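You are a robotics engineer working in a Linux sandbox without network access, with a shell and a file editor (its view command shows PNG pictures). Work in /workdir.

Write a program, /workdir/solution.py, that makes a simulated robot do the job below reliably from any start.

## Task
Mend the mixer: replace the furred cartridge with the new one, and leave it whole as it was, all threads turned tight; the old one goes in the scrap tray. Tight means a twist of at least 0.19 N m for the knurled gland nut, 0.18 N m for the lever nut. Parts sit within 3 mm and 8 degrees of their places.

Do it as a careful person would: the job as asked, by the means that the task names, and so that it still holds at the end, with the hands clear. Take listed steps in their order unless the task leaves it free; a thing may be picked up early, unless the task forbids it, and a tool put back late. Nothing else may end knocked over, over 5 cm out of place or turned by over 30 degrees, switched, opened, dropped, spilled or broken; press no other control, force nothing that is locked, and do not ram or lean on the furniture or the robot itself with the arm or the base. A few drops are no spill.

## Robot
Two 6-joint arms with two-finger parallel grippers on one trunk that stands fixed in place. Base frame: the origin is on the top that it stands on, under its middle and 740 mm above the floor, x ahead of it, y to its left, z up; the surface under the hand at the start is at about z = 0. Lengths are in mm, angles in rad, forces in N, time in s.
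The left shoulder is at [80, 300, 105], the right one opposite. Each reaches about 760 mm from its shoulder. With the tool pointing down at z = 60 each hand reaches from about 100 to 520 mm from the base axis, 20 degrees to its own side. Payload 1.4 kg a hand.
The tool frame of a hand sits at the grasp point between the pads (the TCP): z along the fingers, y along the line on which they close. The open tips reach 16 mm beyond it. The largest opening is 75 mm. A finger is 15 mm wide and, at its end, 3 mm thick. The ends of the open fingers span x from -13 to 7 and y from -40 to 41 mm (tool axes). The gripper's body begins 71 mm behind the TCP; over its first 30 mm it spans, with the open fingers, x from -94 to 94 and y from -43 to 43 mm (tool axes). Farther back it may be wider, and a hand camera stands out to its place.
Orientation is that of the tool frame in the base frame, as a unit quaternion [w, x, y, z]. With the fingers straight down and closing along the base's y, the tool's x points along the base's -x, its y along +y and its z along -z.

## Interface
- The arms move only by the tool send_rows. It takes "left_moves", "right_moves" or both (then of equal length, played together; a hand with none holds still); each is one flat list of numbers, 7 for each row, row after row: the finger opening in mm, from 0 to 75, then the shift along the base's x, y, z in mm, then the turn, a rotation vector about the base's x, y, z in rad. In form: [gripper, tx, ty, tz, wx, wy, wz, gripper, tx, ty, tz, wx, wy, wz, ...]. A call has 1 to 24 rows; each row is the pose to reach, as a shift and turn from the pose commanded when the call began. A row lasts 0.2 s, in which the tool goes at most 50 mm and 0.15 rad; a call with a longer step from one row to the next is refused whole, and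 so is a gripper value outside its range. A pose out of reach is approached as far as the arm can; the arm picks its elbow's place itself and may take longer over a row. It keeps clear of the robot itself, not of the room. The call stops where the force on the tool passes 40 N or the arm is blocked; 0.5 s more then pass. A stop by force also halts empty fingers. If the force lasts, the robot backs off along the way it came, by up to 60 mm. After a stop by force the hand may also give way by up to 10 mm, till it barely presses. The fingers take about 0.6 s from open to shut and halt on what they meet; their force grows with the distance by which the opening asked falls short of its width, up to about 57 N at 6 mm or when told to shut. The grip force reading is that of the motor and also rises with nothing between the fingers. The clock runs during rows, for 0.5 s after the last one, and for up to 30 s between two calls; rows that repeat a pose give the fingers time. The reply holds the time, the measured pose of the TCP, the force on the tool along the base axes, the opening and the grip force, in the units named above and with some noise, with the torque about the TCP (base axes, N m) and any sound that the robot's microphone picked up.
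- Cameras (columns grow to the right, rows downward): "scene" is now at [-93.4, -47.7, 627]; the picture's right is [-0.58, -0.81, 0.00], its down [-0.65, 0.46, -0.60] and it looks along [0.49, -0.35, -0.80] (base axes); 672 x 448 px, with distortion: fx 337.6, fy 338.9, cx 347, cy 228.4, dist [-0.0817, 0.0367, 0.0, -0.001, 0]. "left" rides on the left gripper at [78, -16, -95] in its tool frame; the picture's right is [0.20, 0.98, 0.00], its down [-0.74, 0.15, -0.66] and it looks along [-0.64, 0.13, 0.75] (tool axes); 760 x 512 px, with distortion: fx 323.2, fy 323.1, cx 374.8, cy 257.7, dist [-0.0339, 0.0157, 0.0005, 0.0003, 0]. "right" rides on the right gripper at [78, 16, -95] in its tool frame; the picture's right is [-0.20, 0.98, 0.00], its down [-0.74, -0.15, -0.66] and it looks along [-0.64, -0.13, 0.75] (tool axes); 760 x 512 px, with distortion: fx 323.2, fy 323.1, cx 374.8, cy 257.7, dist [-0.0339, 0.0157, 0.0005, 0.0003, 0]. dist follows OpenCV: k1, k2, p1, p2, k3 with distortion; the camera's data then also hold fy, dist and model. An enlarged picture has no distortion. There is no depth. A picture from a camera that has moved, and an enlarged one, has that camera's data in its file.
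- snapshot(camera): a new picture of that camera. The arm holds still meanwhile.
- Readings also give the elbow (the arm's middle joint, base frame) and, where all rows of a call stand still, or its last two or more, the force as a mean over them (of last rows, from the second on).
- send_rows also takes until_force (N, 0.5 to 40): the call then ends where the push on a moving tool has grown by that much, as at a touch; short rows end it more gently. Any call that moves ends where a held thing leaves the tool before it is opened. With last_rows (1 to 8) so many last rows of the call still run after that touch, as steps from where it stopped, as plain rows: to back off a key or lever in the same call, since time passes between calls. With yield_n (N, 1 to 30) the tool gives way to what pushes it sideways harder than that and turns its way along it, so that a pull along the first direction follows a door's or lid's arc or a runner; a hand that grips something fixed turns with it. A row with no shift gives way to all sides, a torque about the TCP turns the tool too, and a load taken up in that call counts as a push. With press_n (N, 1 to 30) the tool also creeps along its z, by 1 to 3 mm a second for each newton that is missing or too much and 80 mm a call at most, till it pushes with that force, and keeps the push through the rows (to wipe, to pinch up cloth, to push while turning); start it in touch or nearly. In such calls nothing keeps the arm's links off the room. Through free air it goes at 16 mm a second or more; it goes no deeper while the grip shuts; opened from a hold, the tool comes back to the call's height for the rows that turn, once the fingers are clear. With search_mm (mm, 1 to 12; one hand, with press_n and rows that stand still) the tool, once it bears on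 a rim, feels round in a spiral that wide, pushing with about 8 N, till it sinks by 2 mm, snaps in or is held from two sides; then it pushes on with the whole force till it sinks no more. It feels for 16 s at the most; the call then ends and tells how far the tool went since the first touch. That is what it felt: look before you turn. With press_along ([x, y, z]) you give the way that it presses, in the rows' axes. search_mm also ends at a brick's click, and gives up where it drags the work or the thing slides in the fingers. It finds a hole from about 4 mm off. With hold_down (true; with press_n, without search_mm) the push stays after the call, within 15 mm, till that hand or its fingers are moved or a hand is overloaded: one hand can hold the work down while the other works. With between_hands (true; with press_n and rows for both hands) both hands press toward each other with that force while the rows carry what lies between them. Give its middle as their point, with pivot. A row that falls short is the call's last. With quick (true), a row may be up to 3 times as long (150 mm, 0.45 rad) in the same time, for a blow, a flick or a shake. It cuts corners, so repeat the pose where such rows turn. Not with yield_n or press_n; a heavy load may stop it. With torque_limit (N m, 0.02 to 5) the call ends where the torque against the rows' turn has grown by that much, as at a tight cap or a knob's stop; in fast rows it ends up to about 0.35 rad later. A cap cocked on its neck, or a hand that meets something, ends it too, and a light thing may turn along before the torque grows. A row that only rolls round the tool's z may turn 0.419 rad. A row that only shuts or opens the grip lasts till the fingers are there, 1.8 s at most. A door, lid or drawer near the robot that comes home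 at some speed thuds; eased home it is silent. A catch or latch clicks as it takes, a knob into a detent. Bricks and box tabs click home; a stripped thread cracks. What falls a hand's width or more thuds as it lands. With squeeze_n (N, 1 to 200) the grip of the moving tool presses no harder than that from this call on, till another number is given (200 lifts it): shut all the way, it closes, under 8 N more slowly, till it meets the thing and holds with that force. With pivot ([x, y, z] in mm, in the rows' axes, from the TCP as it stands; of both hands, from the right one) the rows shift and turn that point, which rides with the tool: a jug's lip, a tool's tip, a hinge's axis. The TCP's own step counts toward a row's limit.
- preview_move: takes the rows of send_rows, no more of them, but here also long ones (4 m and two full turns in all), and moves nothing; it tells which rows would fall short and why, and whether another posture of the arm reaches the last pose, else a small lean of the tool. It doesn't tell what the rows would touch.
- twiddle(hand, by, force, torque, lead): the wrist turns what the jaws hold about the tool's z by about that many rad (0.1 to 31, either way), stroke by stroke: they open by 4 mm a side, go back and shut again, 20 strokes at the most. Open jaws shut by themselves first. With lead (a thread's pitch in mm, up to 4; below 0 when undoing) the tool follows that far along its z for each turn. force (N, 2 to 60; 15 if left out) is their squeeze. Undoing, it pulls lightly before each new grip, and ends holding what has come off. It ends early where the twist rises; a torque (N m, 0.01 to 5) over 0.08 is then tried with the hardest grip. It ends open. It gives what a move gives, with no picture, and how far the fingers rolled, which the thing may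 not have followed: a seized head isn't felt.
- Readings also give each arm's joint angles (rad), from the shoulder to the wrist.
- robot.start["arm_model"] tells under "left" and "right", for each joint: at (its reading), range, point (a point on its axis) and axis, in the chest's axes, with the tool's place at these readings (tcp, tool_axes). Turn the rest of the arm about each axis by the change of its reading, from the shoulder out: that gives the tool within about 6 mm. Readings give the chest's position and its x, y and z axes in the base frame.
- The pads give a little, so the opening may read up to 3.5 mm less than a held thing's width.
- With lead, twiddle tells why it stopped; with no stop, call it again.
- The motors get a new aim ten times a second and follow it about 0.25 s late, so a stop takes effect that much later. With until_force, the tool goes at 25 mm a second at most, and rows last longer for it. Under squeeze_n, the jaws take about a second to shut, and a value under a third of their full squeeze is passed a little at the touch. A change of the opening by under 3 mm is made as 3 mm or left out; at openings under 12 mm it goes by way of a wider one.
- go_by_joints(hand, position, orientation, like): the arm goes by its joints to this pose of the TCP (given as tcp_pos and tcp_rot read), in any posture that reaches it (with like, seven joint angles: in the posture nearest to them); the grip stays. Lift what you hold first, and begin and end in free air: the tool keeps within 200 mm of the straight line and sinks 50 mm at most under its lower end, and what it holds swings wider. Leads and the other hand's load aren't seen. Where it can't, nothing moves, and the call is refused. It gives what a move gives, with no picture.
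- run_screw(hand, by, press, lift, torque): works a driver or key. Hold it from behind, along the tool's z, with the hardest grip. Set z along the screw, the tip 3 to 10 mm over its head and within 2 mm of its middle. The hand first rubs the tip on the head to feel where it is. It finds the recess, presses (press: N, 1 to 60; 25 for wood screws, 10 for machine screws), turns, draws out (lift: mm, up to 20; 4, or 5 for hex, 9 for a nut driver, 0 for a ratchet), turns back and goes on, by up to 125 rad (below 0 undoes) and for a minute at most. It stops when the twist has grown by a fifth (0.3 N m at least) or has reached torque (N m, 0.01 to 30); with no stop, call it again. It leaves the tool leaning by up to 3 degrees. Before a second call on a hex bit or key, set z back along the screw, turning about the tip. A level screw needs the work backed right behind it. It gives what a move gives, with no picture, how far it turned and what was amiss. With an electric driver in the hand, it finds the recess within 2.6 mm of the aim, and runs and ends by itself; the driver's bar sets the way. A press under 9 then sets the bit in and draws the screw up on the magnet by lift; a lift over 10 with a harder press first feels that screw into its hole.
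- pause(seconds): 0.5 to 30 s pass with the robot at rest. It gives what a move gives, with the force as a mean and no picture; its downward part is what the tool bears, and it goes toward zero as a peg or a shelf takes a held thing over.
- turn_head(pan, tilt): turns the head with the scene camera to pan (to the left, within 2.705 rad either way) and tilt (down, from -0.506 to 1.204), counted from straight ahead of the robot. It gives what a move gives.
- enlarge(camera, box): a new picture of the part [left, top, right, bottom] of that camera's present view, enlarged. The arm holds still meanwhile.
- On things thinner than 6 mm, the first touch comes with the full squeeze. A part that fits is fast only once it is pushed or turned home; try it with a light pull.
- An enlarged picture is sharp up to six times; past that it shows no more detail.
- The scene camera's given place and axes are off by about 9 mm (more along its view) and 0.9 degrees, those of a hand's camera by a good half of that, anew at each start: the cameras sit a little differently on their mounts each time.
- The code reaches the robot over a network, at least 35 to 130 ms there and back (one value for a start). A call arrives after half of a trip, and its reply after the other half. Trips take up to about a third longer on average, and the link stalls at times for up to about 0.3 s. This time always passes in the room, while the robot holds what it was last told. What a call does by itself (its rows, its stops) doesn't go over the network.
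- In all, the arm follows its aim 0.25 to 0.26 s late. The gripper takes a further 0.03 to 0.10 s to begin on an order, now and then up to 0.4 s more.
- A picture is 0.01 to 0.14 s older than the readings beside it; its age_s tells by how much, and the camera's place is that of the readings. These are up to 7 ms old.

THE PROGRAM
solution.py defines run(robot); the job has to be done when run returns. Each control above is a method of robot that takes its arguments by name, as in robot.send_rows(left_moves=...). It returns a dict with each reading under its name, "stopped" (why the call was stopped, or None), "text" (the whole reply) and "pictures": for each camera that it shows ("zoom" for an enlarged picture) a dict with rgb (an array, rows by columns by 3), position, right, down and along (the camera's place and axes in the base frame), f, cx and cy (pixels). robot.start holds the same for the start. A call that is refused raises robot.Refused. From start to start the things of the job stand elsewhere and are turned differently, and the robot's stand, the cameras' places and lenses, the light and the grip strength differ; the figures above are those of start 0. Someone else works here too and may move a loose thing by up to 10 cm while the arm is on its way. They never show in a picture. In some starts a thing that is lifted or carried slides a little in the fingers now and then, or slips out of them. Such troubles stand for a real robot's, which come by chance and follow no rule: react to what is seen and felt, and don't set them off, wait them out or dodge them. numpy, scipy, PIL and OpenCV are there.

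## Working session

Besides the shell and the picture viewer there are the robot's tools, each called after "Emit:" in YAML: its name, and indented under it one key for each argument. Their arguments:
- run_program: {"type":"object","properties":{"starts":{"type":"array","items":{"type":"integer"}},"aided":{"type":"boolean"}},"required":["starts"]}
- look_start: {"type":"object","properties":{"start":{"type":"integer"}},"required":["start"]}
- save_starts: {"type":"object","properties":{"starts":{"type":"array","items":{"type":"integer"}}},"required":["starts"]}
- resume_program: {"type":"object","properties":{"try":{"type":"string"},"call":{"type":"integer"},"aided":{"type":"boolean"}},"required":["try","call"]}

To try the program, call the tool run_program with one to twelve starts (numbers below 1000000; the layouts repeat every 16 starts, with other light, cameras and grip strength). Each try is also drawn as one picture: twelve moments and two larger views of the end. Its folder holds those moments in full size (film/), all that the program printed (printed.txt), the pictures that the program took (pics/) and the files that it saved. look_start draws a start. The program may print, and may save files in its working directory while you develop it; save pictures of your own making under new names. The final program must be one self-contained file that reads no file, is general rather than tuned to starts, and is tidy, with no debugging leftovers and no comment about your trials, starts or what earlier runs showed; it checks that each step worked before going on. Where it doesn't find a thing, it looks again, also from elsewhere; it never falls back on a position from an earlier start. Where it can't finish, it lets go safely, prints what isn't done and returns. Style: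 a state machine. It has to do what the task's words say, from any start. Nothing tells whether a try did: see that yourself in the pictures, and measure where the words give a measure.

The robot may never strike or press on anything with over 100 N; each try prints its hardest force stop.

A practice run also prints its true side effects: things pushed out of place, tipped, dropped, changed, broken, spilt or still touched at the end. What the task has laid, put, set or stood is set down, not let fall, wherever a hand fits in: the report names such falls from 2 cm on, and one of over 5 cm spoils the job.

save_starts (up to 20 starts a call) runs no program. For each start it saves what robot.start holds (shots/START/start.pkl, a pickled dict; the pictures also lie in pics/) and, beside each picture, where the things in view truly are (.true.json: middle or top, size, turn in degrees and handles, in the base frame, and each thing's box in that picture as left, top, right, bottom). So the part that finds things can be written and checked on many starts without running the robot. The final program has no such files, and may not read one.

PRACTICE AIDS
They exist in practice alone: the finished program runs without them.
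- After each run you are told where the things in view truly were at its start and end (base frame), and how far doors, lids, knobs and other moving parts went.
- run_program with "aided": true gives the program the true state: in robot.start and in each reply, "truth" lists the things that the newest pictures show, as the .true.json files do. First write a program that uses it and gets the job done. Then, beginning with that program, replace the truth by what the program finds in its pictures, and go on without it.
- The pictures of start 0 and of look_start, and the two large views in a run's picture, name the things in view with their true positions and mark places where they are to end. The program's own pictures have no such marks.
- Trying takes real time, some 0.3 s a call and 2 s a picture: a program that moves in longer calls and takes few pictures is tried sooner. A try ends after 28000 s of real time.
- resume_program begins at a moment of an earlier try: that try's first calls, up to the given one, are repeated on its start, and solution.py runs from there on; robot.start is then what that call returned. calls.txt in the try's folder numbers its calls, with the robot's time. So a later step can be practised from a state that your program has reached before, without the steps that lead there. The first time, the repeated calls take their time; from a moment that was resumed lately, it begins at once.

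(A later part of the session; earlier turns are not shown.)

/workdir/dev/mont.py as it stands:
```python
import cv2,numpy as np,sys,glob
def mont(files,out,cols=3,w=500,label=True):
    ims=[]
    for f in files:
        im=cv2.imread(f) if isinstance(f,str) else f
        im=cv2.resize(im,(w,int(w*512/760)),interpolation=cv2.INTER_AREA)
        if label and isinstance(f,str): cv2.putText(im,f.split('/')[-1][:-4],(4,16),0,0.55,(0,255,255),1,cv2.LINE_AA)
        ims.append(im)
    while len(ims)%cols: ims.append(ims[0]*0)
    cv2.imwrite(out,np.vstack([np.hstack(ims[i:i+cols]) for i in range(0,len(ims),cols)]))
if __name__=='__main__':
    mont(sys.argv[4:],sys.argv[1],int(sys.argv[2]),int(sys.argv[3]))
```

Emit:
run_program:
  starts: [144,145,146,147,148,154]
  aided: true

```text
start 144: the program ran to its end; ended at 1396 s after 464 calls; force stops 0; side effects: none; picture: runs/031_start144/film.png
truly, at the start (base frame, mm): new cartridge middle [136.0, -95.0, 45.0], turned -165.0 degrees; chrome sleeve middle [250.0, -80.0, 69.0], turned -90.0 degrees; mixer lever middle [222.0, -80.0, 108.0], turned -90.0 degrees; lever nut middle [250.0, -80.0, 124.0], turned -90.0 degrees; scrap tray top [318.0, -307.0, 4.0], turned 112.0 degrees; scrap tray middle [318.0, -307.0, 13.0], turned 112.0 degrees; leaflet middle [544.0, -32.0, 133.0], turned -84.0 degrees
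truly, at the end (base frame, mm): 
[78] TROUBLE INJECTED drop of lever nut ['park', 'drop']
   [135] ['the right forearm leant on something, up to 5 N']
[184] TROUBLE INJECTED drop of chrome sleeve ['park', 'drop']
[257] TROUBLE INJECTED drop of red ring ['park', 'drop']
[332] TROUBLE INJECTED drop of gland nut ['park', 'drop']
[365] TROUBLE the gland nut was not found ['hunt']
[398] TROUBLE the gland nut was not found ['hunt']
[430] TROUBLE the gland nut was not found ['hunt']
[462] 1380s EXC RuntimeError('same trouble again') ['hunt', '_ti'] 2361
end Traceback (most recent call last):
  File "solution.py", line 2374, in run
    try: j.run()
         ~~~~~^^
  File "solution.py", line 1915, in run
    state = state()
  File "solution.py", line 2303

start 145: the program ran to its end; ended at 1809 s after 668 calls; force stops 0; side effects: none; picture: runs/031_start145/film.png
truly, at the start (base frame, mm): new cartridge middle [270.0, -25.0, 45.0], turned 147.0 degrees; chrome sleeve middle [350.0, 120.0, 69.0], turned -90.0 degrees; mixer lever middle [322.0, 120.0, 108.0], turned -90.0 degrees; lever nut middle [350.0, 120.0, 124.0], turned -90.0 degrees; scrap tray top [330.0, -190.0, 4.0], turned -90.0 degrees; scrap tray middle [330.0, -190.0, 13.0], turned -90.0 degrees; leaflet middle [647.0, 132.0, 133.0], turned -84.0 degrees; body wash bottle middle [135.0, -460.0, 52.0], turned -81.0 degrees
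truly, at the end (base frame, mm): new cartridge middle [270.0, -25.0, 45.0], turned 147.0 degrees; pressure ring middle [414.0, 247.0, 10.0], turned -18.0 degrees; scald stop ring middle [436.0, 257.0, 5.0], turned -54.0 degrees; chrome sleeve middle [146.0, 55.0, 29.0], turned -159.0 degrees; mixer lever middle [367.0, 316.0, 8.0], turned -87.0 degrees; knurled gland nut middle [340.0, 444.0, 19.0], turned 79.0 degrees; lever nut middle [237.0, 96.0, 8.0], turned -101.0 degrees; furred cartridge middle [350.0, 120.0, 79.0], turned -89.0 degrees; scrap tray top [330.0, -190.0, 4.0], turned -90.0 degrees; scrap tray middle [330.0, -190.0, 13.0], turned -90.0 degrees; body wash bottle middle [135.0, -460.0, 52.0], turned -81.0 degrees
[90] TROUBLE INJECTED drop of lever nut ['park', 'drop']
[200] TROUBLE INJECTED drop of chrome sleeve ['park', 'drop']
[366] TROUBLE INJECTED drop of gland nut ['park', 'drop']
[395] TROUBLE INJECTED drop of white ring ['park', 'drop']
[466] TROUBLE the white ring was not found ['hunt']
[537] TROUBLE the white ring was not found ['hunt']
[601] TROUBLE the white ring was not found ['hunt']
[666] 1807s EXC RuntimeError('same trouble again') ['hunt', '_ti'] 2361
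end Traceback (most recent call last):
  File "solution.py", line 2374, in run
    try: j.run()
         ~~~~~^^
  File "solution.py", line 1915, in run
    state = state()
  File "solution.py", line 2303

start 146: the program ran to its end; ended at 350 s after 171 calls; force stops 0; side effects: none; picture: runs/031_start146/film.png
truly, at the start (base frame, mm): new cartridge middle [475.0, -62.0, 45.0], turned -152.0 degrees; chrome sleeve middle [198.0, 85.0, 69.0], turned -45.0 degrees; mixer lever middle [178.0, 65.0, 108.0], turned -45.0 degrees; lever nut middle [198.0, 85.0, 124.0], turned -45.0 degrees; scrap tray top [403.0, -148.0, 4.0], turned -45.0 degrees; scrap tray middle [403.0, -148.0, 13.0], turned -45.0 degrees; leaflet middle [326.0, 338.0, 133.0], turned -53.0 degrees; body wash bottle middle [456.0, -477.0, 52.0], turned -36.0 degrees
truly, at the end (base frame, mm): new cartridge middle [475.0, -62.0, 45.0], turned -152.0 degrees; chrome sleeve middle [198.0, 85.0, 69.0], turned -45.0 degrees; mixer lever middle [178.0, 65.0, 107.0], turned -45.0 degrees; lever nut middle [7.0, 152.0, 8.0], turned -36.0 degrees; furred cartridge middle [198.0, 85.0, 79.0], turned -45.0 degrees; leaflet middle [323.0, 332.0, 133.0], turned -55.0 degrees; scrap tray middle [403.0, -148.0, 13.0], turned -45.0 degrees
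[107] TROUBLE INJECTED drop of lever nut ['park', 'drop']
[145] TROUBLE the lever nut was not found ['hunt']
[163] TROUBLE the hand cannot get at the lever nut ['right', 'right', 'choose_grasp']
[165] TROUBLE the hand cannot get at the lever nut ['right', 'right', 'choose_grasp']
[167] TROUBLE the hand cannot get at the lever nut ['right', 'right', 'choose_grasp']
[169] 349s EXC RuntimeError('same trouble again') ['right', 'right', 'choose_grasp', '_ti'] 2361
end Traceback (most recent call last):
  File "solution.py", line 2374, in run
    try: j.run()
         ~~~~~^^
  File "solution.py", line 1915, in run
    state = state()
  File "solution.py", line 2303

start 147: the program ran to its end; ended at 1149 s after 417 calls; force stops 0; side effects: none; picture: runs/031_start147/film.png
truly, at the start (base frame, mm): new cartridge middle [460.0, -189.0, 45.0], turned -152.0 degrees; chrome sleeve middle [300.0, -130.0, 69.0], turned -90.0 degrees; mixer lever middle [272.0, -130.0, 108.0], turned -90.0 degrees; lever nut middle [300.0, -130.0, 124.0], turned -90.0 degrees; scrap tray top [376.0, -364.0, 4.0], turned 61.0 degrees; scrap tray middle [376.0, -364.0, 13.0], turned 61.0 degrees; leaflet middle [616.0, -116.0, 133.0], turned -91.0 degrees
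truly, at the end (base frame, mm): new cartridge middle [460.0, -189.0, 45.0], turned -152.0 degrees; pressure ring middle [299.0, -131.0, 78.0], turned -89.0 degrees; scald stop ring middle [169.0, -66.0, 5.0], turned -48.0 degrees; chrome sleeve middle [71.0, -115.0, 29.0], turned -29.0 degrees; mixer lever middle [171.0, 56.0, 8.0], turned -16.0 degrees; knurled gland nut middle [440.0, -340.0, 25.0], turned 78.0 degrees; lever nut middle [281.0, 31.0, 8.0], turned 41.0 degrees; furred cartridge middle [300.0, -130.0, 79.0], turned -89.0 degrees; scrap tray top [361.0, -400.0, 4.0], turned 62.0 degrees; scrap tray middle [361.0, -400.0, 13.0], turned 62.0 degrees; leaflet middle [623.0, -117.0, 133.0], turned -89.0 degrees
[78] TROUBLE INJECTED drop of lever nut ['park', 'drop']
[213] TROUBLE INJECTED drop of chrome sleeve ['park', 'drop']
[242] TROUBLE the chrome sleeve is not where it was ['pick_up', 'approach', 'find', 'find']
[291] TROUBLE the chrome sleeve was not found ['hunt']
[395] TROUBLE INJECTED drop of gland nut ['park', 'drop']
[409] TROUBLE the hand cannot get at the gland nut ['right', 'right', 'choose_grasp']
[411] TROUBLE the hand cannot get at the gland nut ['right', 'right', 'choose_grasp']
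[413] TROUBLE the hand cannot get at the gland nut ['right', 'right', 'choose_grasp']
[415] 1149s EXC RuntimeError('same trouble again') ['right', 'right', 'choose_grasp', '_ti'] 2361
end Traceback (most recent call last):
  File "solution.py", line 2374, in run
    try: j.run()
         ~~~~~^^
  File "solution.py", line 1915, in run
    state = state()
  File "solution.py", line 2303

start 148: the program ran to its end; ended at 1789 s after 388 calls; force stops 0; side effects: pd bottle2 tipped; pd bottle2 was pushed out of place; picture: runs/031_start148/film.png
truly, at the start (base frame, mm): new cartridge middle [358.0, -217.0, 45.0], turned 134.0 degrees; chrome sleeve middle [250.0, -180.0, 69.0], turned -90.0 degrees; mixer lever middle [222.0, -180.0, 108.0], turned -90.0 degrees; lever nut middle [250.0, -180.0, 124.0], turned -90.0 degrees; scrap tray top [230.0, -490.0, 4.0], turned -90.0 degrees; leaflet middle [546.0, -182.0, 133.0], turned -93.0 degrees; scrap tray middle [230.0, -490.0, 13.0], turned -90.0 degrees
truly, at the end (base frame, mm): new cartridge middle [358.0, -217.0, 45.0], turned 134.0 degrees; scald stop ring middle [250.0, -180.0, 90.0], turned -90.0 degrees; chrome sleeve middle [318.0, -301.0, 35.0], turned 31.0 degrees; mixer lever middle [186.0, 19.0, 8.0], turned -23.0 degrees; knurled gland nut middle [250.0, -180.0, 67.0], turned -90.0 degrees; lever nut middle [294.0, -20.0, 8.0], turned 152.0 degrees; furred cartridge middle [250.0, -180.0, 79.0], turned -90.0 degrees; scrap tray top [230.0, -490.0, 4.0], turned -90.0 degrees; scrap tray middle [230.0, -490.0, 13.0], turned -90.0 degrees; body wash bottle middle [-31.0, -770.0, 23.0], turned -82.0 degrees
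[90] TROUBLE INJECTED drop of lever nut ['park', 'drop']
[197] TROUBLE INJECTED drop of chrome sleeve ['park', 'drop']
[247] TROUBLE the chrome sleeve was not found ['hunt']
[300] TROUBLE the chrome sleeve was not found ['hunt']
[343] TROUBLE the chrome sleeve was not found ['hunt']
[386] 1750s EXC RuntimeError('same trouble again') ['hunt', '_ti'] 2361
end Traceback (most recent call last):
  File "solution.py", line 2374, in run
    try: j.run()
         ~~~~~^^
  File "solution.py", line 1915, in run
    state = state()
  File "solution.py", line 2303

start 154: the program ran to its end; ended at 871 s after 457 calls; force stops 0; side effects: mx cartridge is still touched; picture: runs/031_start154/film.png
truly, at the start (base frame, mm): new cartridge middle [290.0, -265.0, 45.0], turned 26.0 degrees; chrome sleeve middle [250.0, -130.0, 69.0], turned -90.0 degrees; mixer lever middle [222.0, -130.0, 108.0], turned -90.0 degrees; lever nut middle [250.0, -130.0, 124.0], turned -90.0 degrees; scrap tray middle [230.0, -440.0, 13.0], turned -90.0 degrees; leaflet middle [532.0, -68.0, 133.0], turned -98.0 degrees
truly, at the end (base frame, mm): new cartridge middle [348.0, -251.0, 67.0], turned 64.0 degrees; pressure ring middle [360.0, -178.0, 4.0], turned -99.0 degrees; scald stop ring middle [371.0, -107.0, 5.0], turned -65.0 degrees; chrome sleeve middle [389.0, -349.0, 29.0], turned 118.0 degrees; mixer lever middle [159.0, 58.0, 8.0], turned -16.0 degrees; knurled gland nut middle [104.0, -1.0, 19.0], turned 46.0 degrees; lever nut middle [265.0, 32.0, 8.0], turned -88.0 degrees; scrap tray middle [230.0, -440.0, 13.0], turned -90.0 degrees; leaflet middle [535.0, -69.0, 133.0], turned -97.0 degrees
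   [74] ['the right forearm leant on something, up to 7 N']
   [75] ['heard: thud']
[77] TROUBLE INJECTED drop of lever nut ['park', 'drop']
[218] TROUBLE INJECTED drop of chrome sleeve ['park', 'drop']
INJECTED flip chrome sleeve
[331] TROUBLE INJECTED drop of gland nut ['park', 'drop']
[406] TROUBLE INJECTED drop of new cartridge ['fit', 'drop']
STOP
end STOP
```

```bash
cd /workdir && cat dev/tr.sh; dev/tr.sh 031_start144 100 142 'settle|board' | cut -c1-260; grep -n TRUTH runs/031_start144/trace.txt | tail -1 | cut -c1-900
```

```text
#!/bin/sh
# tr.sh run from to
python3 - "$@" <<'P'
import sys,re
a,b=int(sys.argv[2]),int(sys.argv[3]); skip=sys.argv[4] if len(sys.argv)>4 else '^$'; n=0
for l in open('/workdir/runs/%s/trace.txt'%sys.argv[1]):
    m=re.match(r'\s*\[(\d+)\]',l)
    if m: n=int(m.group(1))
    if a<=n<=b and not l.startswith(('  File','    ')) and not re.search(skip,l): print(re.sub(r'  +',' ',l.rstrip())[:260])
P
 [100] grip 0 -> 24.4 [424.1 -19.17 12.7 ] F [-1.9 -0.1 0.8] T [ 0.05 -0.02 -0.01]
 [102] hold lever nut moved [ 0.32 -0.02 0.44 0. 0.19 -0.68] e0.78 w24.4 TRUE d[-4.7 2.07 0.45] yaw 177.3 tilt 89
[102] 191s == park lever nut ['lev']
strange 0
 [107] hold lever nut moved [ 0.03 0.01 0.02 -0. 0.08 -0.16] e0.76 w24.4 TRUE d[-3.98 1.11 -2.03] yaw -178.0 tilt 90
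 [112] grip 46 -> 45.2 [ 382.24 -108.08 12.36] F [ 0.1 0.7 -0.1] T [0. 0.01 0.02]
[113] 207s == hunt ['lev']
examine ['1 0.9 0.85', '1 -2.2 0.53', '1 -0.4 0.41', '1 2.9 0.41'] [ 383.68 -107. -2.31]
examine ['1 0.9 0.69', '1 -2.2 0.59', '1 2.2 0.41', '1 1.1 0.50'] [ 384.68 -107.52 0.2 ]
 [117] examined lever nut [ 382.65 -108.04 0. ] (1, array([ 384.68, -107.52, 0.2 ]), 'yaw 54', 'TRUE d[-1.83 0.29 0.09] yaw -178.9 tilt 90')
[117] 214s == right ['lev']
 [119] find lever nut 1 True [ 383.21 -108.31 -0.05] yaw 52.9 e0.74 TRUE d[-2.52 0.53 -0.16] yaw -179.8 tilt 90
 [121] find lever nut 1 True [ 385.02 -106.84 -1.55] yaw 45.7 e0.73 TRUE d[-0.57 2.12 -1.67] yaw 173.1 tilt 90
 [126] grip 0 -> 24.6 [ 385.25 -106.47 12.05] F [ 0.4 -1. 0.3] T [-0.01 0. 0. ]
 [128] hold lever nut moved [-0.37 -0.22 1.3 0.06 -0.35 0.47] e0.77 w24.4 TRUE d[-2.06 3.27 0.05] yaw 176.7 tilt 90
[128] 229s == park lever nut ['lev']
strange 0
 [133] hold lever nut moved [ 0.12 -0.04 0.51 -0.01 -0.42 -0. ] e0.86 w24.4 TRUE d[-6.01 0.95 -4.08] yaw 0.0 tilt 11
 [135] ['the right forearm leant on something, up to 5 N']
 [138] grip 46 -> 45.5 [375.62 -80.44 7.57] F [2.2 0.5 2.1] T [-0.26 0.02 0.15]
[139] 247s == hunt ['lev']
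examine ['0 -1.2 0.85', '1 -2.5 0.44', '1 0.4 0.46', '1 -3.1 0.42', '1 2.1 0.44', '1 1.2 0.45', '2 -0.0 0.59'] [378.39 -78.64 -0.88]
examine ['0 -1.2 0.78', '1 -0.2 0.42', '1 -2.1 0.48', '1 2.8 0.41', '1 1.4 0.47', '1 -0.5 0.41', '2 0.0 0.57'] [379.47 -80.97 -1.17]
346:TRUTH {'new car': ([136.0, -95.0, 45.0], -165.0, 0), 'chrome ': ([386.0, -168.0, 29.0], -35.0, 0), 'mixer l': ([136.0, 66.0, 8.0], -9.0, 1), 'lever n': ([382.0, -86.0, 8.0], 97.0, 0), 'scrap t': ([318.0, -307.0, 13.0], 112.0, 0), 'leaflet': ([553.0, -31.0, 133.0], -83.0, 0), 'body wa': ([35.0, -660.0, 52.0], -81.0, 0), 'furred ': ([250.0, -80.0, 79.0], -89.0, 0), 'scald s': ([218.0, 77.0, 88.0], -87.0, 41), 'knurled': ([250.0, -80.0, 67.0], -90.0, 0), 'pressur': ([250.0, -80.0, 78.0], -90.0, 0)}
```

View /workdir/runs/031_start144/film.png

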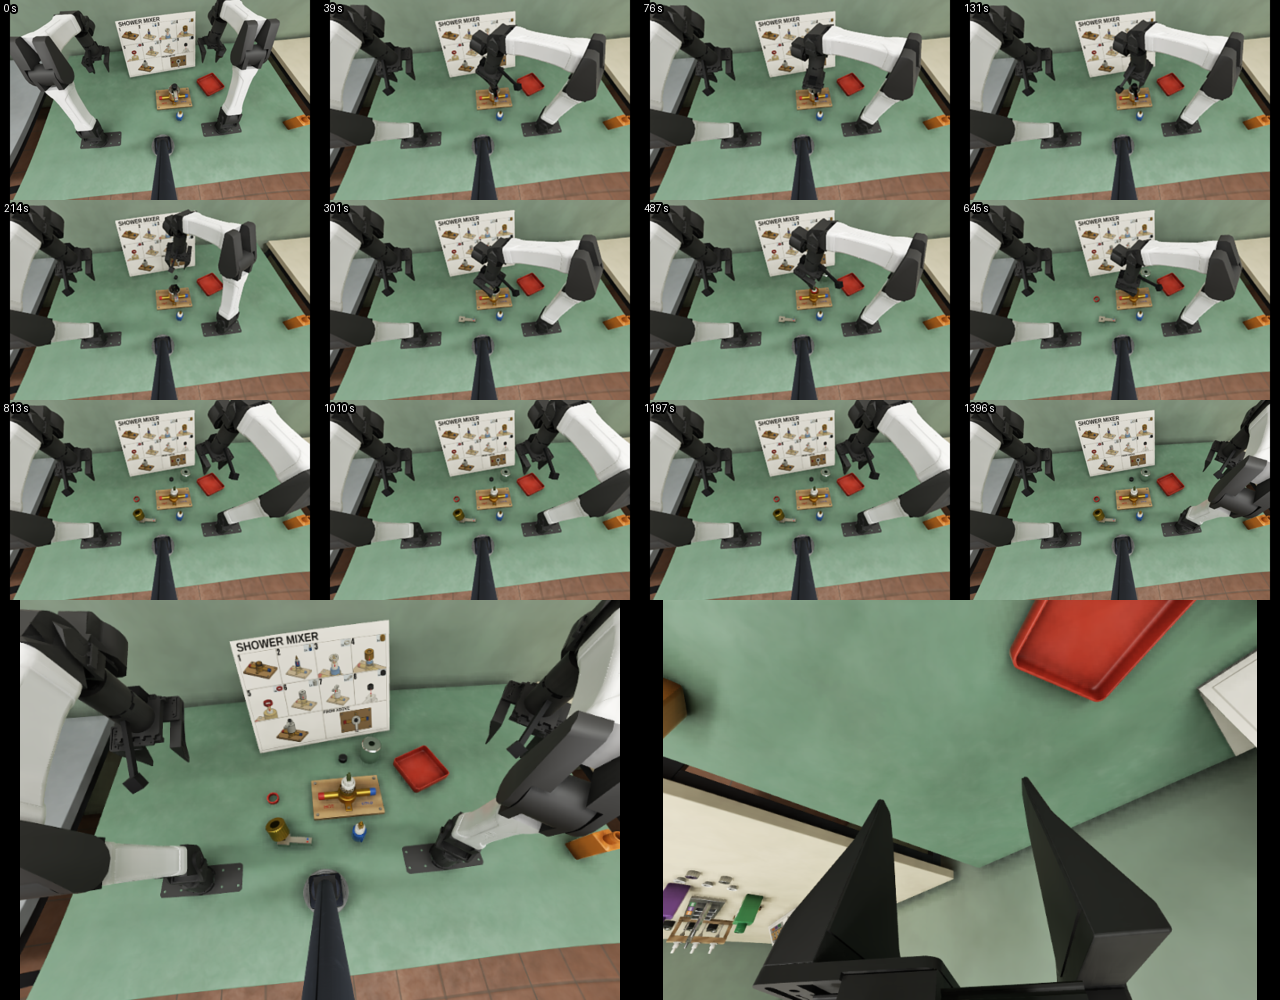

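View /workdir/runs/031_start148/film.png

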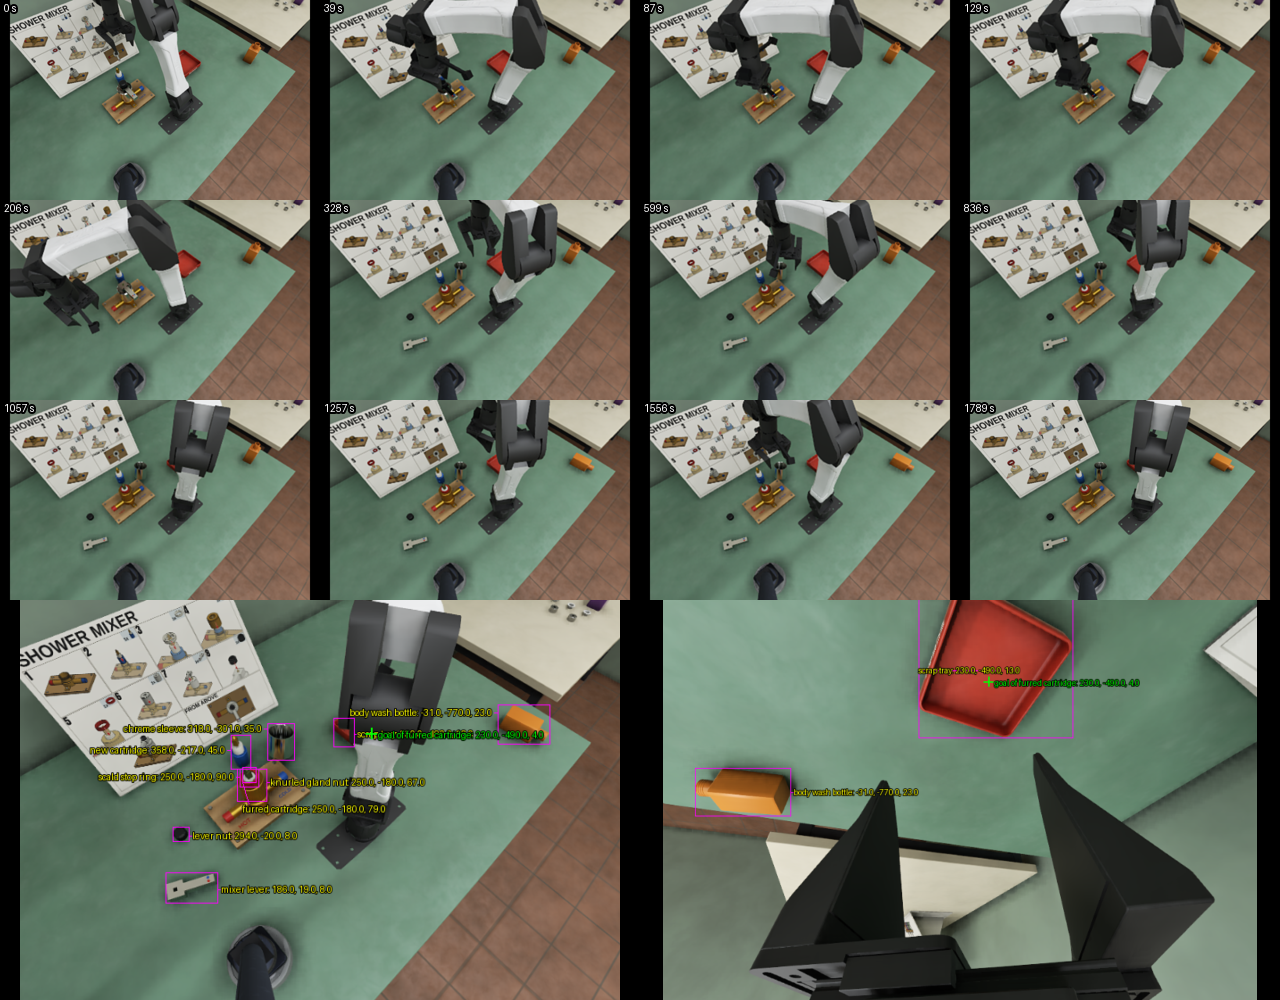

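```bash
cd /workdir && dev/tr.sh 031_start148 197 320 'settle|board' | cut -c1-200 | head -90; grep  TRUTH runs/031_start148/trace.txt | grep -o "'body wa[^)]*)"; for r in 144 146 147 154 148; do grep  TRUTH runs/031_start$r/trace.txt | grep -o "'leaflet[^)]*)" | uniq | tr '\n' ' '; echo; done
```

```text
 [197] grip 0 -> 0.0 [ 323.24 -362.37 96.7 ] F [-0.4 1.1 0.6] T [ 0.04 -0.02 -0.06]
TRUTH {'new car': ([358.0, -217.0, 45.0], 134.0, 0), 'chrome ': ([318.0, -301.0, 35.0], 31.0, 164), 'mixer l': ([186.0, 19.0, 8.0], -23.0, 3), 'lever n': ([294.0, -20.0, 8.0], 152.0, 0), 'leaflet': ([
[197] TROUBLE INJECTED drop of chrome sleeve ['park', 'drop']
park: INJECTED drop of chrome sleeve
[197] 313s == recover chrome sleeve ['red']
 [199] grip 18 -> 18.1 [ 323.59 -362.47 97.64] F [-0.7 0.9 0.6] T [ 0.08 -0.05 -0.05]
[199] 315s == hunt ['red']
examine [] [ 320.06 -365.97 0.03]
 [202] examined chrome sleeve [ 323.64 -393.93 0. ] None
examine [] [ 343.26 -287.36 -7.16]
 [205] examined chrome sleeve [ 327.64 -303.93 0. ] None
examine [] [ 313.5 -302.22 6.7 ]
 [206] examined chrome sleeve [ 295.64 -305.93 0. ] None
examine [] [ 377.65 -306.73 6.29]
 [207] examined chrome sleeve [ 383.64 -311.93 0. ] None
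examine [] [ 330.42 -256.75 2.93]
 [208] examined chrome sleeve [ 313.64 -255.93 10. ] None
examine ['1 2.7 0.57', '1 -0.3 0.52', '1 -0.5 0.45'] [ 55.02 -768.98 0.64]
 [211] examined chrome sleeve [ 45.64 -769.93 0. ] None
examine ['1 2.7 0.58', '1 -0.3 0.55'] [ 24.82 -830.67 0.18]
 [212] examined chrome sleeve [ 9.64 -841.93 0. ] None
examine [] [ 318.16 -309.95 6.58]
 [216] examined chrome sleeve [ 327.64 -305.93 0. ] None
examine ['1 -0.6 0.42'] [ 273.61 -252.05 10.87]
 [217] examined chrome sleeve [ 249.64 -247.93 10. ] None
examine ['1 -3.1 0.58'] [ 236.53 -261.98 10. ]
 [218] examined chrome sleeve [ 213.64 -255.93 10. ] (1, array([ 236.53, -261.98, 10. ]), 'yaw -179', 'TRUE d[-104.72 35.14 2.24] yaw 59.2 tilt 164')
examine ['1 1.6 0.61', '1 -1.6 0.43'] [ 218.55 -256.5 17.79]
examine [] [ 222.2 -241.17 17.98]
 [222] examined chrome sleeve [ 236.53 -261.98 10. ] None
examine [] [ 322.58 -290.31 0.55]
 [225] examined chrome sleeve [ 339.64 -309.93 0. ] None
examine ['1 1.6 0.43'] [ 341.01 -231.77 1.44]
 [226] examined chrome sleeve [ 353.64 -251.93 0. ] None
examine [] [ 221.08 -146.59 10.29]
 [227] examined chrome sleeve [ 235.64 -123.93 10. ] None
examine [] [ 300.15 -282.04 -7.7 ]
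 [228] examined chrome sleeve [ 295.64 -275.93 0. ] None
examine [] [ 324.51 -310.25 -7.71]
 [231] examined chrome sleeve [ 331.64 -307.93 0. ] None
examine ['1 1.6 0.49', '1 -1.5 0.56'] [ 275.76 -234.51 1.2 ]
 [232] examined chrome sleeve [ 267.64 -251.93 10. ] None
examine [] [ 353.39 -309.49 6.77]
 [233] examined chrome sleeve [ 377.64 -315.93 0. ] None
examine ['1 -1.6 0.47'] [ 273.7 -293.21 0.21]
 [234] examined chrome sleeve [ 275.64 -295.93 0. ] (1, array([ 273.7 , -293.21, 0.21]), 'yaw -89', 'TRUE d[-54.98 -7. -7.01] yaw 149.2 tilt 164')
examine ['1 1.6 0.45'] [ 250.96 -311.02 0.85]
examine [] [ 258.64 -314. 8. ]
 [238] examined chrome sleeve [ 273.7 -293.21 0. ] None
examine ['1 -0.2 0.49', '1 2.8 0.63'] [ 49.35 -776.57 5.9 ]
 [241] examined chrome sleeve [ 41.64 -769.93 0. ] None
examine ['1 3.0 0.60', '1 -0.2 0.46'] [ 99.35 -832.87 -4.99]
 [242] examined chrome sleeve [ 91.64 -811.93 0. ] (1, array([ 99.35, -832.87, -4.99]), 'yaw 170', 'TRUE d[-238.17 -534.15 -11.4 ] yaw 48.7 tilt 164')
examine ['1 -0.2 0.61', '1 2.8 0.60'] [ 30.94 -784.63 5.32]
 [243] examined chrome sleeve [ 45.64 -789.93 0. ] None
examine ['1 2.8 0.56'] [ 92.57 -823.3 -6.71]
examine ['1 2.0 0.44'] [ 88.04 -818.95 -5.83]
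 [247] examined chrome sleeve [ 99.35 -832.87 0. ] None
TRUTH {'new car': ([358.0, -217.0, 45.0], 134.0, 0), 'chrome ': ([318.0, -301.0, 35.0], 31.0, 164), 'mixer l': ([186.0, 19.0, 8.0], -23.0, 3), 'lever n': ([294.0, -20.0, 8.0], 152.0, 0), 'leaflet': ([
[247] TROUBLE the chrome sleeve was not found ['hunt']
hunt: the chrome sleeve was not found
[247] 666s == recover ['red']
 [249] grip 93 -> 75.1 [ 153.44 -774.61 99.7 ] F [-1. 0.8 -0.5] T [ 0. -0.01 -0.01]
[249] 672s == hunt ['red']
examine [] [ 304.09 -387.16 -8.02]
 [252] examined chrome sleeve [ 323.64 -393.93 0. ] None
examine [] [ 315.17 -299.8 6.66]
 [255] examined chrome sleeve [ 329.64 -301.93 0. ] None
examine [] [ 314.59 -294.9 7.93]
 [256] examined chrome sleeve [ 295.64 -305.93 0. ] None
examine [] [ 381.98 -301.4 6.11]
 [257] examined chrome sleeve [ 385.64 -309.93 0. ] None
examine [] [ 328.62 -254.18 17.44]
 [258] examined chrome sleeve [ 315.64 -253.93 10. ] None
examine ['1 2.7 0.57', '1 -0.3 0.54'] [ 54.89 -769.01 0.26]
 [261] examined chrome sleeve [ 45.64 -769.93 0. ] None
examine ['1 2.7 0.57', '1 -0.3 0.58'] [ 19.02 -822.37 -3.48]
 [262] examined chrome sleeve [ 9.64 -841.93 0. ] None
examine ['1 0.4 0.52', '1 1.9 0.46'] [ 320.16 -304.26 -7.53]
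 [263] examined chrome sleeve [ 333.64 -309.93 0. ] (1, array([ 320.16, -304.26, -7.53]), 'yaw 22', 'TRUE d[ -0.71 -3.87 -13.93] yaw -99.8 tilt 164')
examine [] [ 324.94 -308.03 -7.68]
 [265] examined chrome sleeve [ 320.16 -304.26 0. ] None
examine [] [ 340.75 -291.55 -6.67]
 [268] examined chrome sleeve [ 327.64 -305.93 0. ] None
examine ['1 0.0 0.50'] [ 218.69 -263.43 9.51]
 [269] examined chrome sleeve [ 223.64 -255.93 10. ] (1, array([ 218.69, -263.43, 9.51]), 'yaw 1', 'TRUE d[-104.95 33.86 3.92] yaw -120.8 tilt 164')
examine [] [ 272.11 -260.61 15.68]
 [270] examined chrome sleeve [ 263.64 -241.93 10. ] None
examine ['1 1.6 0.49', '1 -1.6 0.74'] [ 218.66 -235.16 18.68]
examine ['1 -3.1 0.48'] [ 225.06 -237.62 1.61]
'body wa': ([35.0, -760.0, 52.0], -81.0, 0)
'body wa': ([35.0, -760.0, 52.0], -81.0, 0)
'body wa': ([35.0, -760.0, 52.0], -81.0, 0)
'body wa': ([35.0, -760.0, 52.0], -81.0, 0)
'body wa': ([-31.0, -770.0, 23.0], -82.0, 90)
'leaflet': ([544.0, -32.0, 133.0], -84.0, 0) 'leaflet': ([553.0, -31.0, 133.0], -83.0, 0) 
'leaflet': ([323.0, 332.0, 133.0], -55.0, 0) 
'leaflet': ([616.0, -116.0, 133.0], -91.0, 0) 'leaflet': ([623.0, -117.0, 133.0], -89.0, 0) 
'leaflet': ([535.0, -69.0, 133.0], -97.0, 0) 
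'leaflet': ([546.0, -182.0, 133.0], -93.0, 0) 
```

```bash
cd /workdir && dev/tr.sh 031_start144 332 365 'settle|board' | cut -c1-200 | head -30; grep  TRUTH runs/031_start144/trace.txt | grep -o "'\(knurled\|mixer l\)[^)]*)" | tail -2;  dev/tr.sh 031_start147 225 305 'settle|board' | cut -c1-180 | head -24; dev/tr.sh 031_start147 395 410 'settle|board' | cut -c1-180
```

```text
 [332] grip 0 -> 0.0 [203.71 74.9 99.43] F [-0.1 0.7 -1.3] T [-0.04 -0.06 -0.02]
TRUTH {'new car': ([136.0, -95.0, 45.0], -165.0, 0), 'chrome ': ([386.0, -168.0, 29.0], -35.0, 0), 'mixer l': ([138.0, 67.0, 8.0], -10.0, 3), 'lever n': ([382.0, -86.0, 8.0], 97.0, 0), 'scrap t': ([31
[332] TROUBLE INJECTED drop of gland nut ['park', 'drop']
park: INJECTED drop of gland nut
[332] 676s == recover gland nut ['whi']
 [334] grip 18 -> 18.0 [203.52 75.57 100.38] F [ 0.9 -0.1 0.8] T [-0.06 -0.06 -0.03]
[334] 678s == hunt ['whi']
examine [] [162.26 78.36 -6.79]
 [336] examined gland nut [192.48 85.01 0. ] None
examine [] [161.39 124.79 -7.45]
 [339] examined gland nut [166.48 125.01 0. ] None
examine ['1 -0.2 0.44'] [157.03 58.33 6.93]
 [340] examined gland nut [170.48 91.01 0. ] None
examine [] [155.86 51.88 -7.68]
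 [341] examined gland nut [160.48 27.01 0. ] None
examine [] [164.71 164.02 0.04]
 [342] examined gland nut [178.48 169.01 0. ] None
examine [] [165.13 108.94 5.82]
 [347] examined gland nut [160.48 125.01 0. ] None
examine [] [165.39 99.58 5.5 ]
 [348] examined gland nut [184.48 83.01 0. ] None
examine [] [163.53 152.63 6.85]
 [349] examined gland nut [162.48 153.01 0. ] None
examine [] [165.33 124.11 0.12]
 [352] examined gland nut [168.48 121.01 0. ] None
examine ['1 -1.6 0.43'] [ 208.48 -145.43 1.43]
 [353] examined gland nut [ 196.48 -148.99 10. ] None
examine ['1 1.6 0.52'] [ 257.16 -185.19 0.22]
 [354] examined gland nut [ 262.48 -186.99 0. ] None
examine [] [ 259.51 -134. 9.91]
'mixer l': ([136.0, 66.0, 8.0], -9.0, 1)
'knurled': ([250.0, -80.0, 67.0], -90.0, 0)
 [226] examined chrome sleeve [ 71.85 -107.69 0. ] None
examine ['0 -0.3 0.49', '1 -1.6 0.43', '1 3.1 0.44', '1 -0.0 0.62', '2 -0.0 0.47'] [ 59.65 -112.21 -7.64]
 [230] examined chrome sleeve [ 73.76 -111.19 0. ] (1, array([ 59.65, -112.21, -7.64]), 'yaw -1', 'TRUE d[-1.45 3.47 -9.19] yaw -62.5 tilt 180')
examine ['1 -2.1 0.57', '1 1.1 0.47'] [ 373.13 -310.29 0.34]
 [231] examined chrome sleeve [ 351.76 -307.19 0. ] (1, array([ 373.13, -310.29, 0.34]), 'yaw -119', 'TRUE d[ 295.64 -202.75 -0.31] yaw 180.0 tilt 180')
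examine ['1 -2.1 0.82', '1 1.1 0.58'] [ 409.4 -263.94 -4.44]
 [232] examined chrome sleeve [ 399.76 -257.19 0. ] (1, array([ 409.4 , -263.94, -4.44]), 'yaw -119', 'TRUE d[ 331.79 -156.52 -5.14] yaw 179.8 tilt 180')
examine [] [269.65 -62.03 9.35]
 [233] examined chrome sleeve [251.76 -73.19 10. ] None
examine ['0 -0.3 0.46', '2 -0.0 0.50'] [ 68.84 -109.17 0.36]
examine ['0 -0.3 0.41', '2 0.0 0.45'] [ 71.03 -111.72 -0.61]
 [239] examined chrome sleeve [ 59.65 -112.21 0. ] (2, array([ 71.03, -111.72, -0.61]), 'yaw 0', 'TRUE d[-1.72 3.86 -0.62] yaw -0.0 tilt 180')
[239] 522s == right ['red']
TRUTH {'new car': ([460.0, -189.0, 45.0], -152.0, 0), 'chrome ': ([71.0, -115.0, 29.0], -29.0, 180), 'mixer l': ([171.0, 56.0, 8.0], -16.0, 3), 'lever n': ([281.0, 31.0, 8.0], 41.0
[242] TROUBLE the chrome sleeve is not where it was ['pick_up', 'approach', 'find', 'find']
 [242] find chrome sleeve 2 False [ 69.06 -107.25 -0.04] yaw 132.5 e0.44 TRUE d[-3.88 8.5 -0.04] yaw -0.0 tilt 180
right: the chrome sleeve is not where it was
[242] 533s == recover ['red']
 [244] grip 92 -> 74.5 [ 72.79 -113.24 73.22] F [-0.9 -0.2 -0.1] T [ 0.01 -0.01 -0.02]
[245] 537s == hunt ['red']
examine ['0 -0.0 0.45'] [ 67.46 -108.35 0.88]
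 [247] examined chrome sleeve [ 71.03 -111.72 0. ] None
examine ['0 0.0 0.48', '1 0.1 0.41', '2 2.3 0.42'] [ 73.21 -106.23 1.11]
 [250] examined chrome sleeve [ 73.03 -105.72 0. ] (0, array([ 73.21, -106.23, 1.11]), 'yaw 0', 'TRUE d[0.35 9.36 1.11] yaw 0.0 tilt 180')
 [395] grip 0 -> 0.0 [ 408.28 -248.75 104.42] F [-1.6 0.9 -1.7] T [-0.08 -0.03 0.05]
TRUTH {'new car': ([460.0, -189.0, 45.0], -152.0, 0), 'chrome ': ([71.0, -115.0, 29.0], -29.0, 180), 'mixer l': ([171.0, 56.0, 8.0], -16.0, 3), 'lever n': ([281.0, 31.0, 8.0], 41.0
[395] TROUBLE INJECTED drop of gland nut ['park', 'drop']
park: INJECTED drop of gland nut
[395] 1082s == recover gland nut ['whi']
 [397] grip 18 -> 18.0 [ 408.92 -247.1 106.34] F [-0.8 0.2 -0.7] T [-0.1 -0.05 -0.02]
[397] 1084s == hunt ['whi']
examine [] [ 440.64 -200.38 -7.65]
 [400] examined gland nut [ 410.22 -230.4 0. ] None
examine ['1 -0.2 0.71', '1 2.9 0.60', '1 1.1 0.48'] [ 440.51 -339.35 -1.3 ]
 [403] examined gland nut [ 450.22 -340.4 0. ] (1, array([ 440.51, -339.35, -1.3 ]), 'yaw -12', 'TRUE d[ 0.08 0.75 -1.31] yaw 179.8 tilt 90')
examine ['1 1.6 0.53', '1 -1.6 0.45'] [ 324.47 -206.51 1.57]
 [404] examined gland nut [ 320.22 -204.4 10. ] None
examine ['1 -1.7 0.60', '1 1.4 0.94', '1 3.0 0.84', '1 -0.2 0.67'] [ 552.11 -343.06 5.42]
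 [405] examined gland nut [ 550.22 -344.4 0. ] (1, array([ 552.11, -343.06, 5.42]), 'yaw 81', 'TRUE d[110.5 1.63 5.1 ] yaw -87.5 tilt 90')
examine ['1 2.9 0.63', '1 -0.2 0.75', '1 -1.8 0.50'] [ 439.9 -343.07 -2.52]
examine ['1 -0.2 0.80'] [ 438.83 -344.23 -2.3 ]
 [409] examined gland nut [ 440.51 -339.35 0. ] (1, array([ 438.83, -344.23, -2.3 ]), 'yaw -12', 'TRUE d[-1.92 -4.08 -2.29] yaw 179.5 tilt 90')
[409] 1140s == right ['whi']
TRUTH {'new car': ([460.0, -189.0, 45.0], -152.0, 0), 'chrome ': ([71.0, -115.0, 29.0], -29.0, 180), 'mixer l': ([171.0, 56.0, 8.0], -16.0, 3), 'lever n': ([281.0, 31.0, 8.0], 41.0
[409] TROUBLE the hand cannot get at the gland nut ['right', 'right', 'choose_grasp']
right: the hand cannot get at the gland nut
[409] 1140s == recover ['whi']
```

```bash
cd /workdir && ls runs/031_start147/o02[3-9]* ; python3 dev/mont.py /tmp/m.jpg 3 600 runs/031_start147/o0239_exam.jpg runs/031_start147/v0239.jpg runs/031_start147/v0242.jpg runs/031_start147/o0409_exam.jpg runs/031_start144/v0336.jpg runs/031_start144/v0339.jpg runs/031_start148/v0205.jpg runs/031_start147/o0232_exam.jpg runs/031_start147/o0405_exam.jpg
```

```text
runs/031_start147/o0230_exam.jpg
runs/031_start147/o0231_exam.jpg
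runs/031_start147/o0232_exam.jpg
runs/031_start147/o0239_exam.jpg
runs/031_start147/o0242_find.jpg
runs/031_start147/o0250_exam.jpg
runs/031_start147/o0253_exam.jpg
runs/031_start147/o0268_exam.jpg
runs/031_start147/o0275_exam.jpg
runs/031_start147/o0276_exam.jpg
runs/031_start147/o0277_exam.jpg
```

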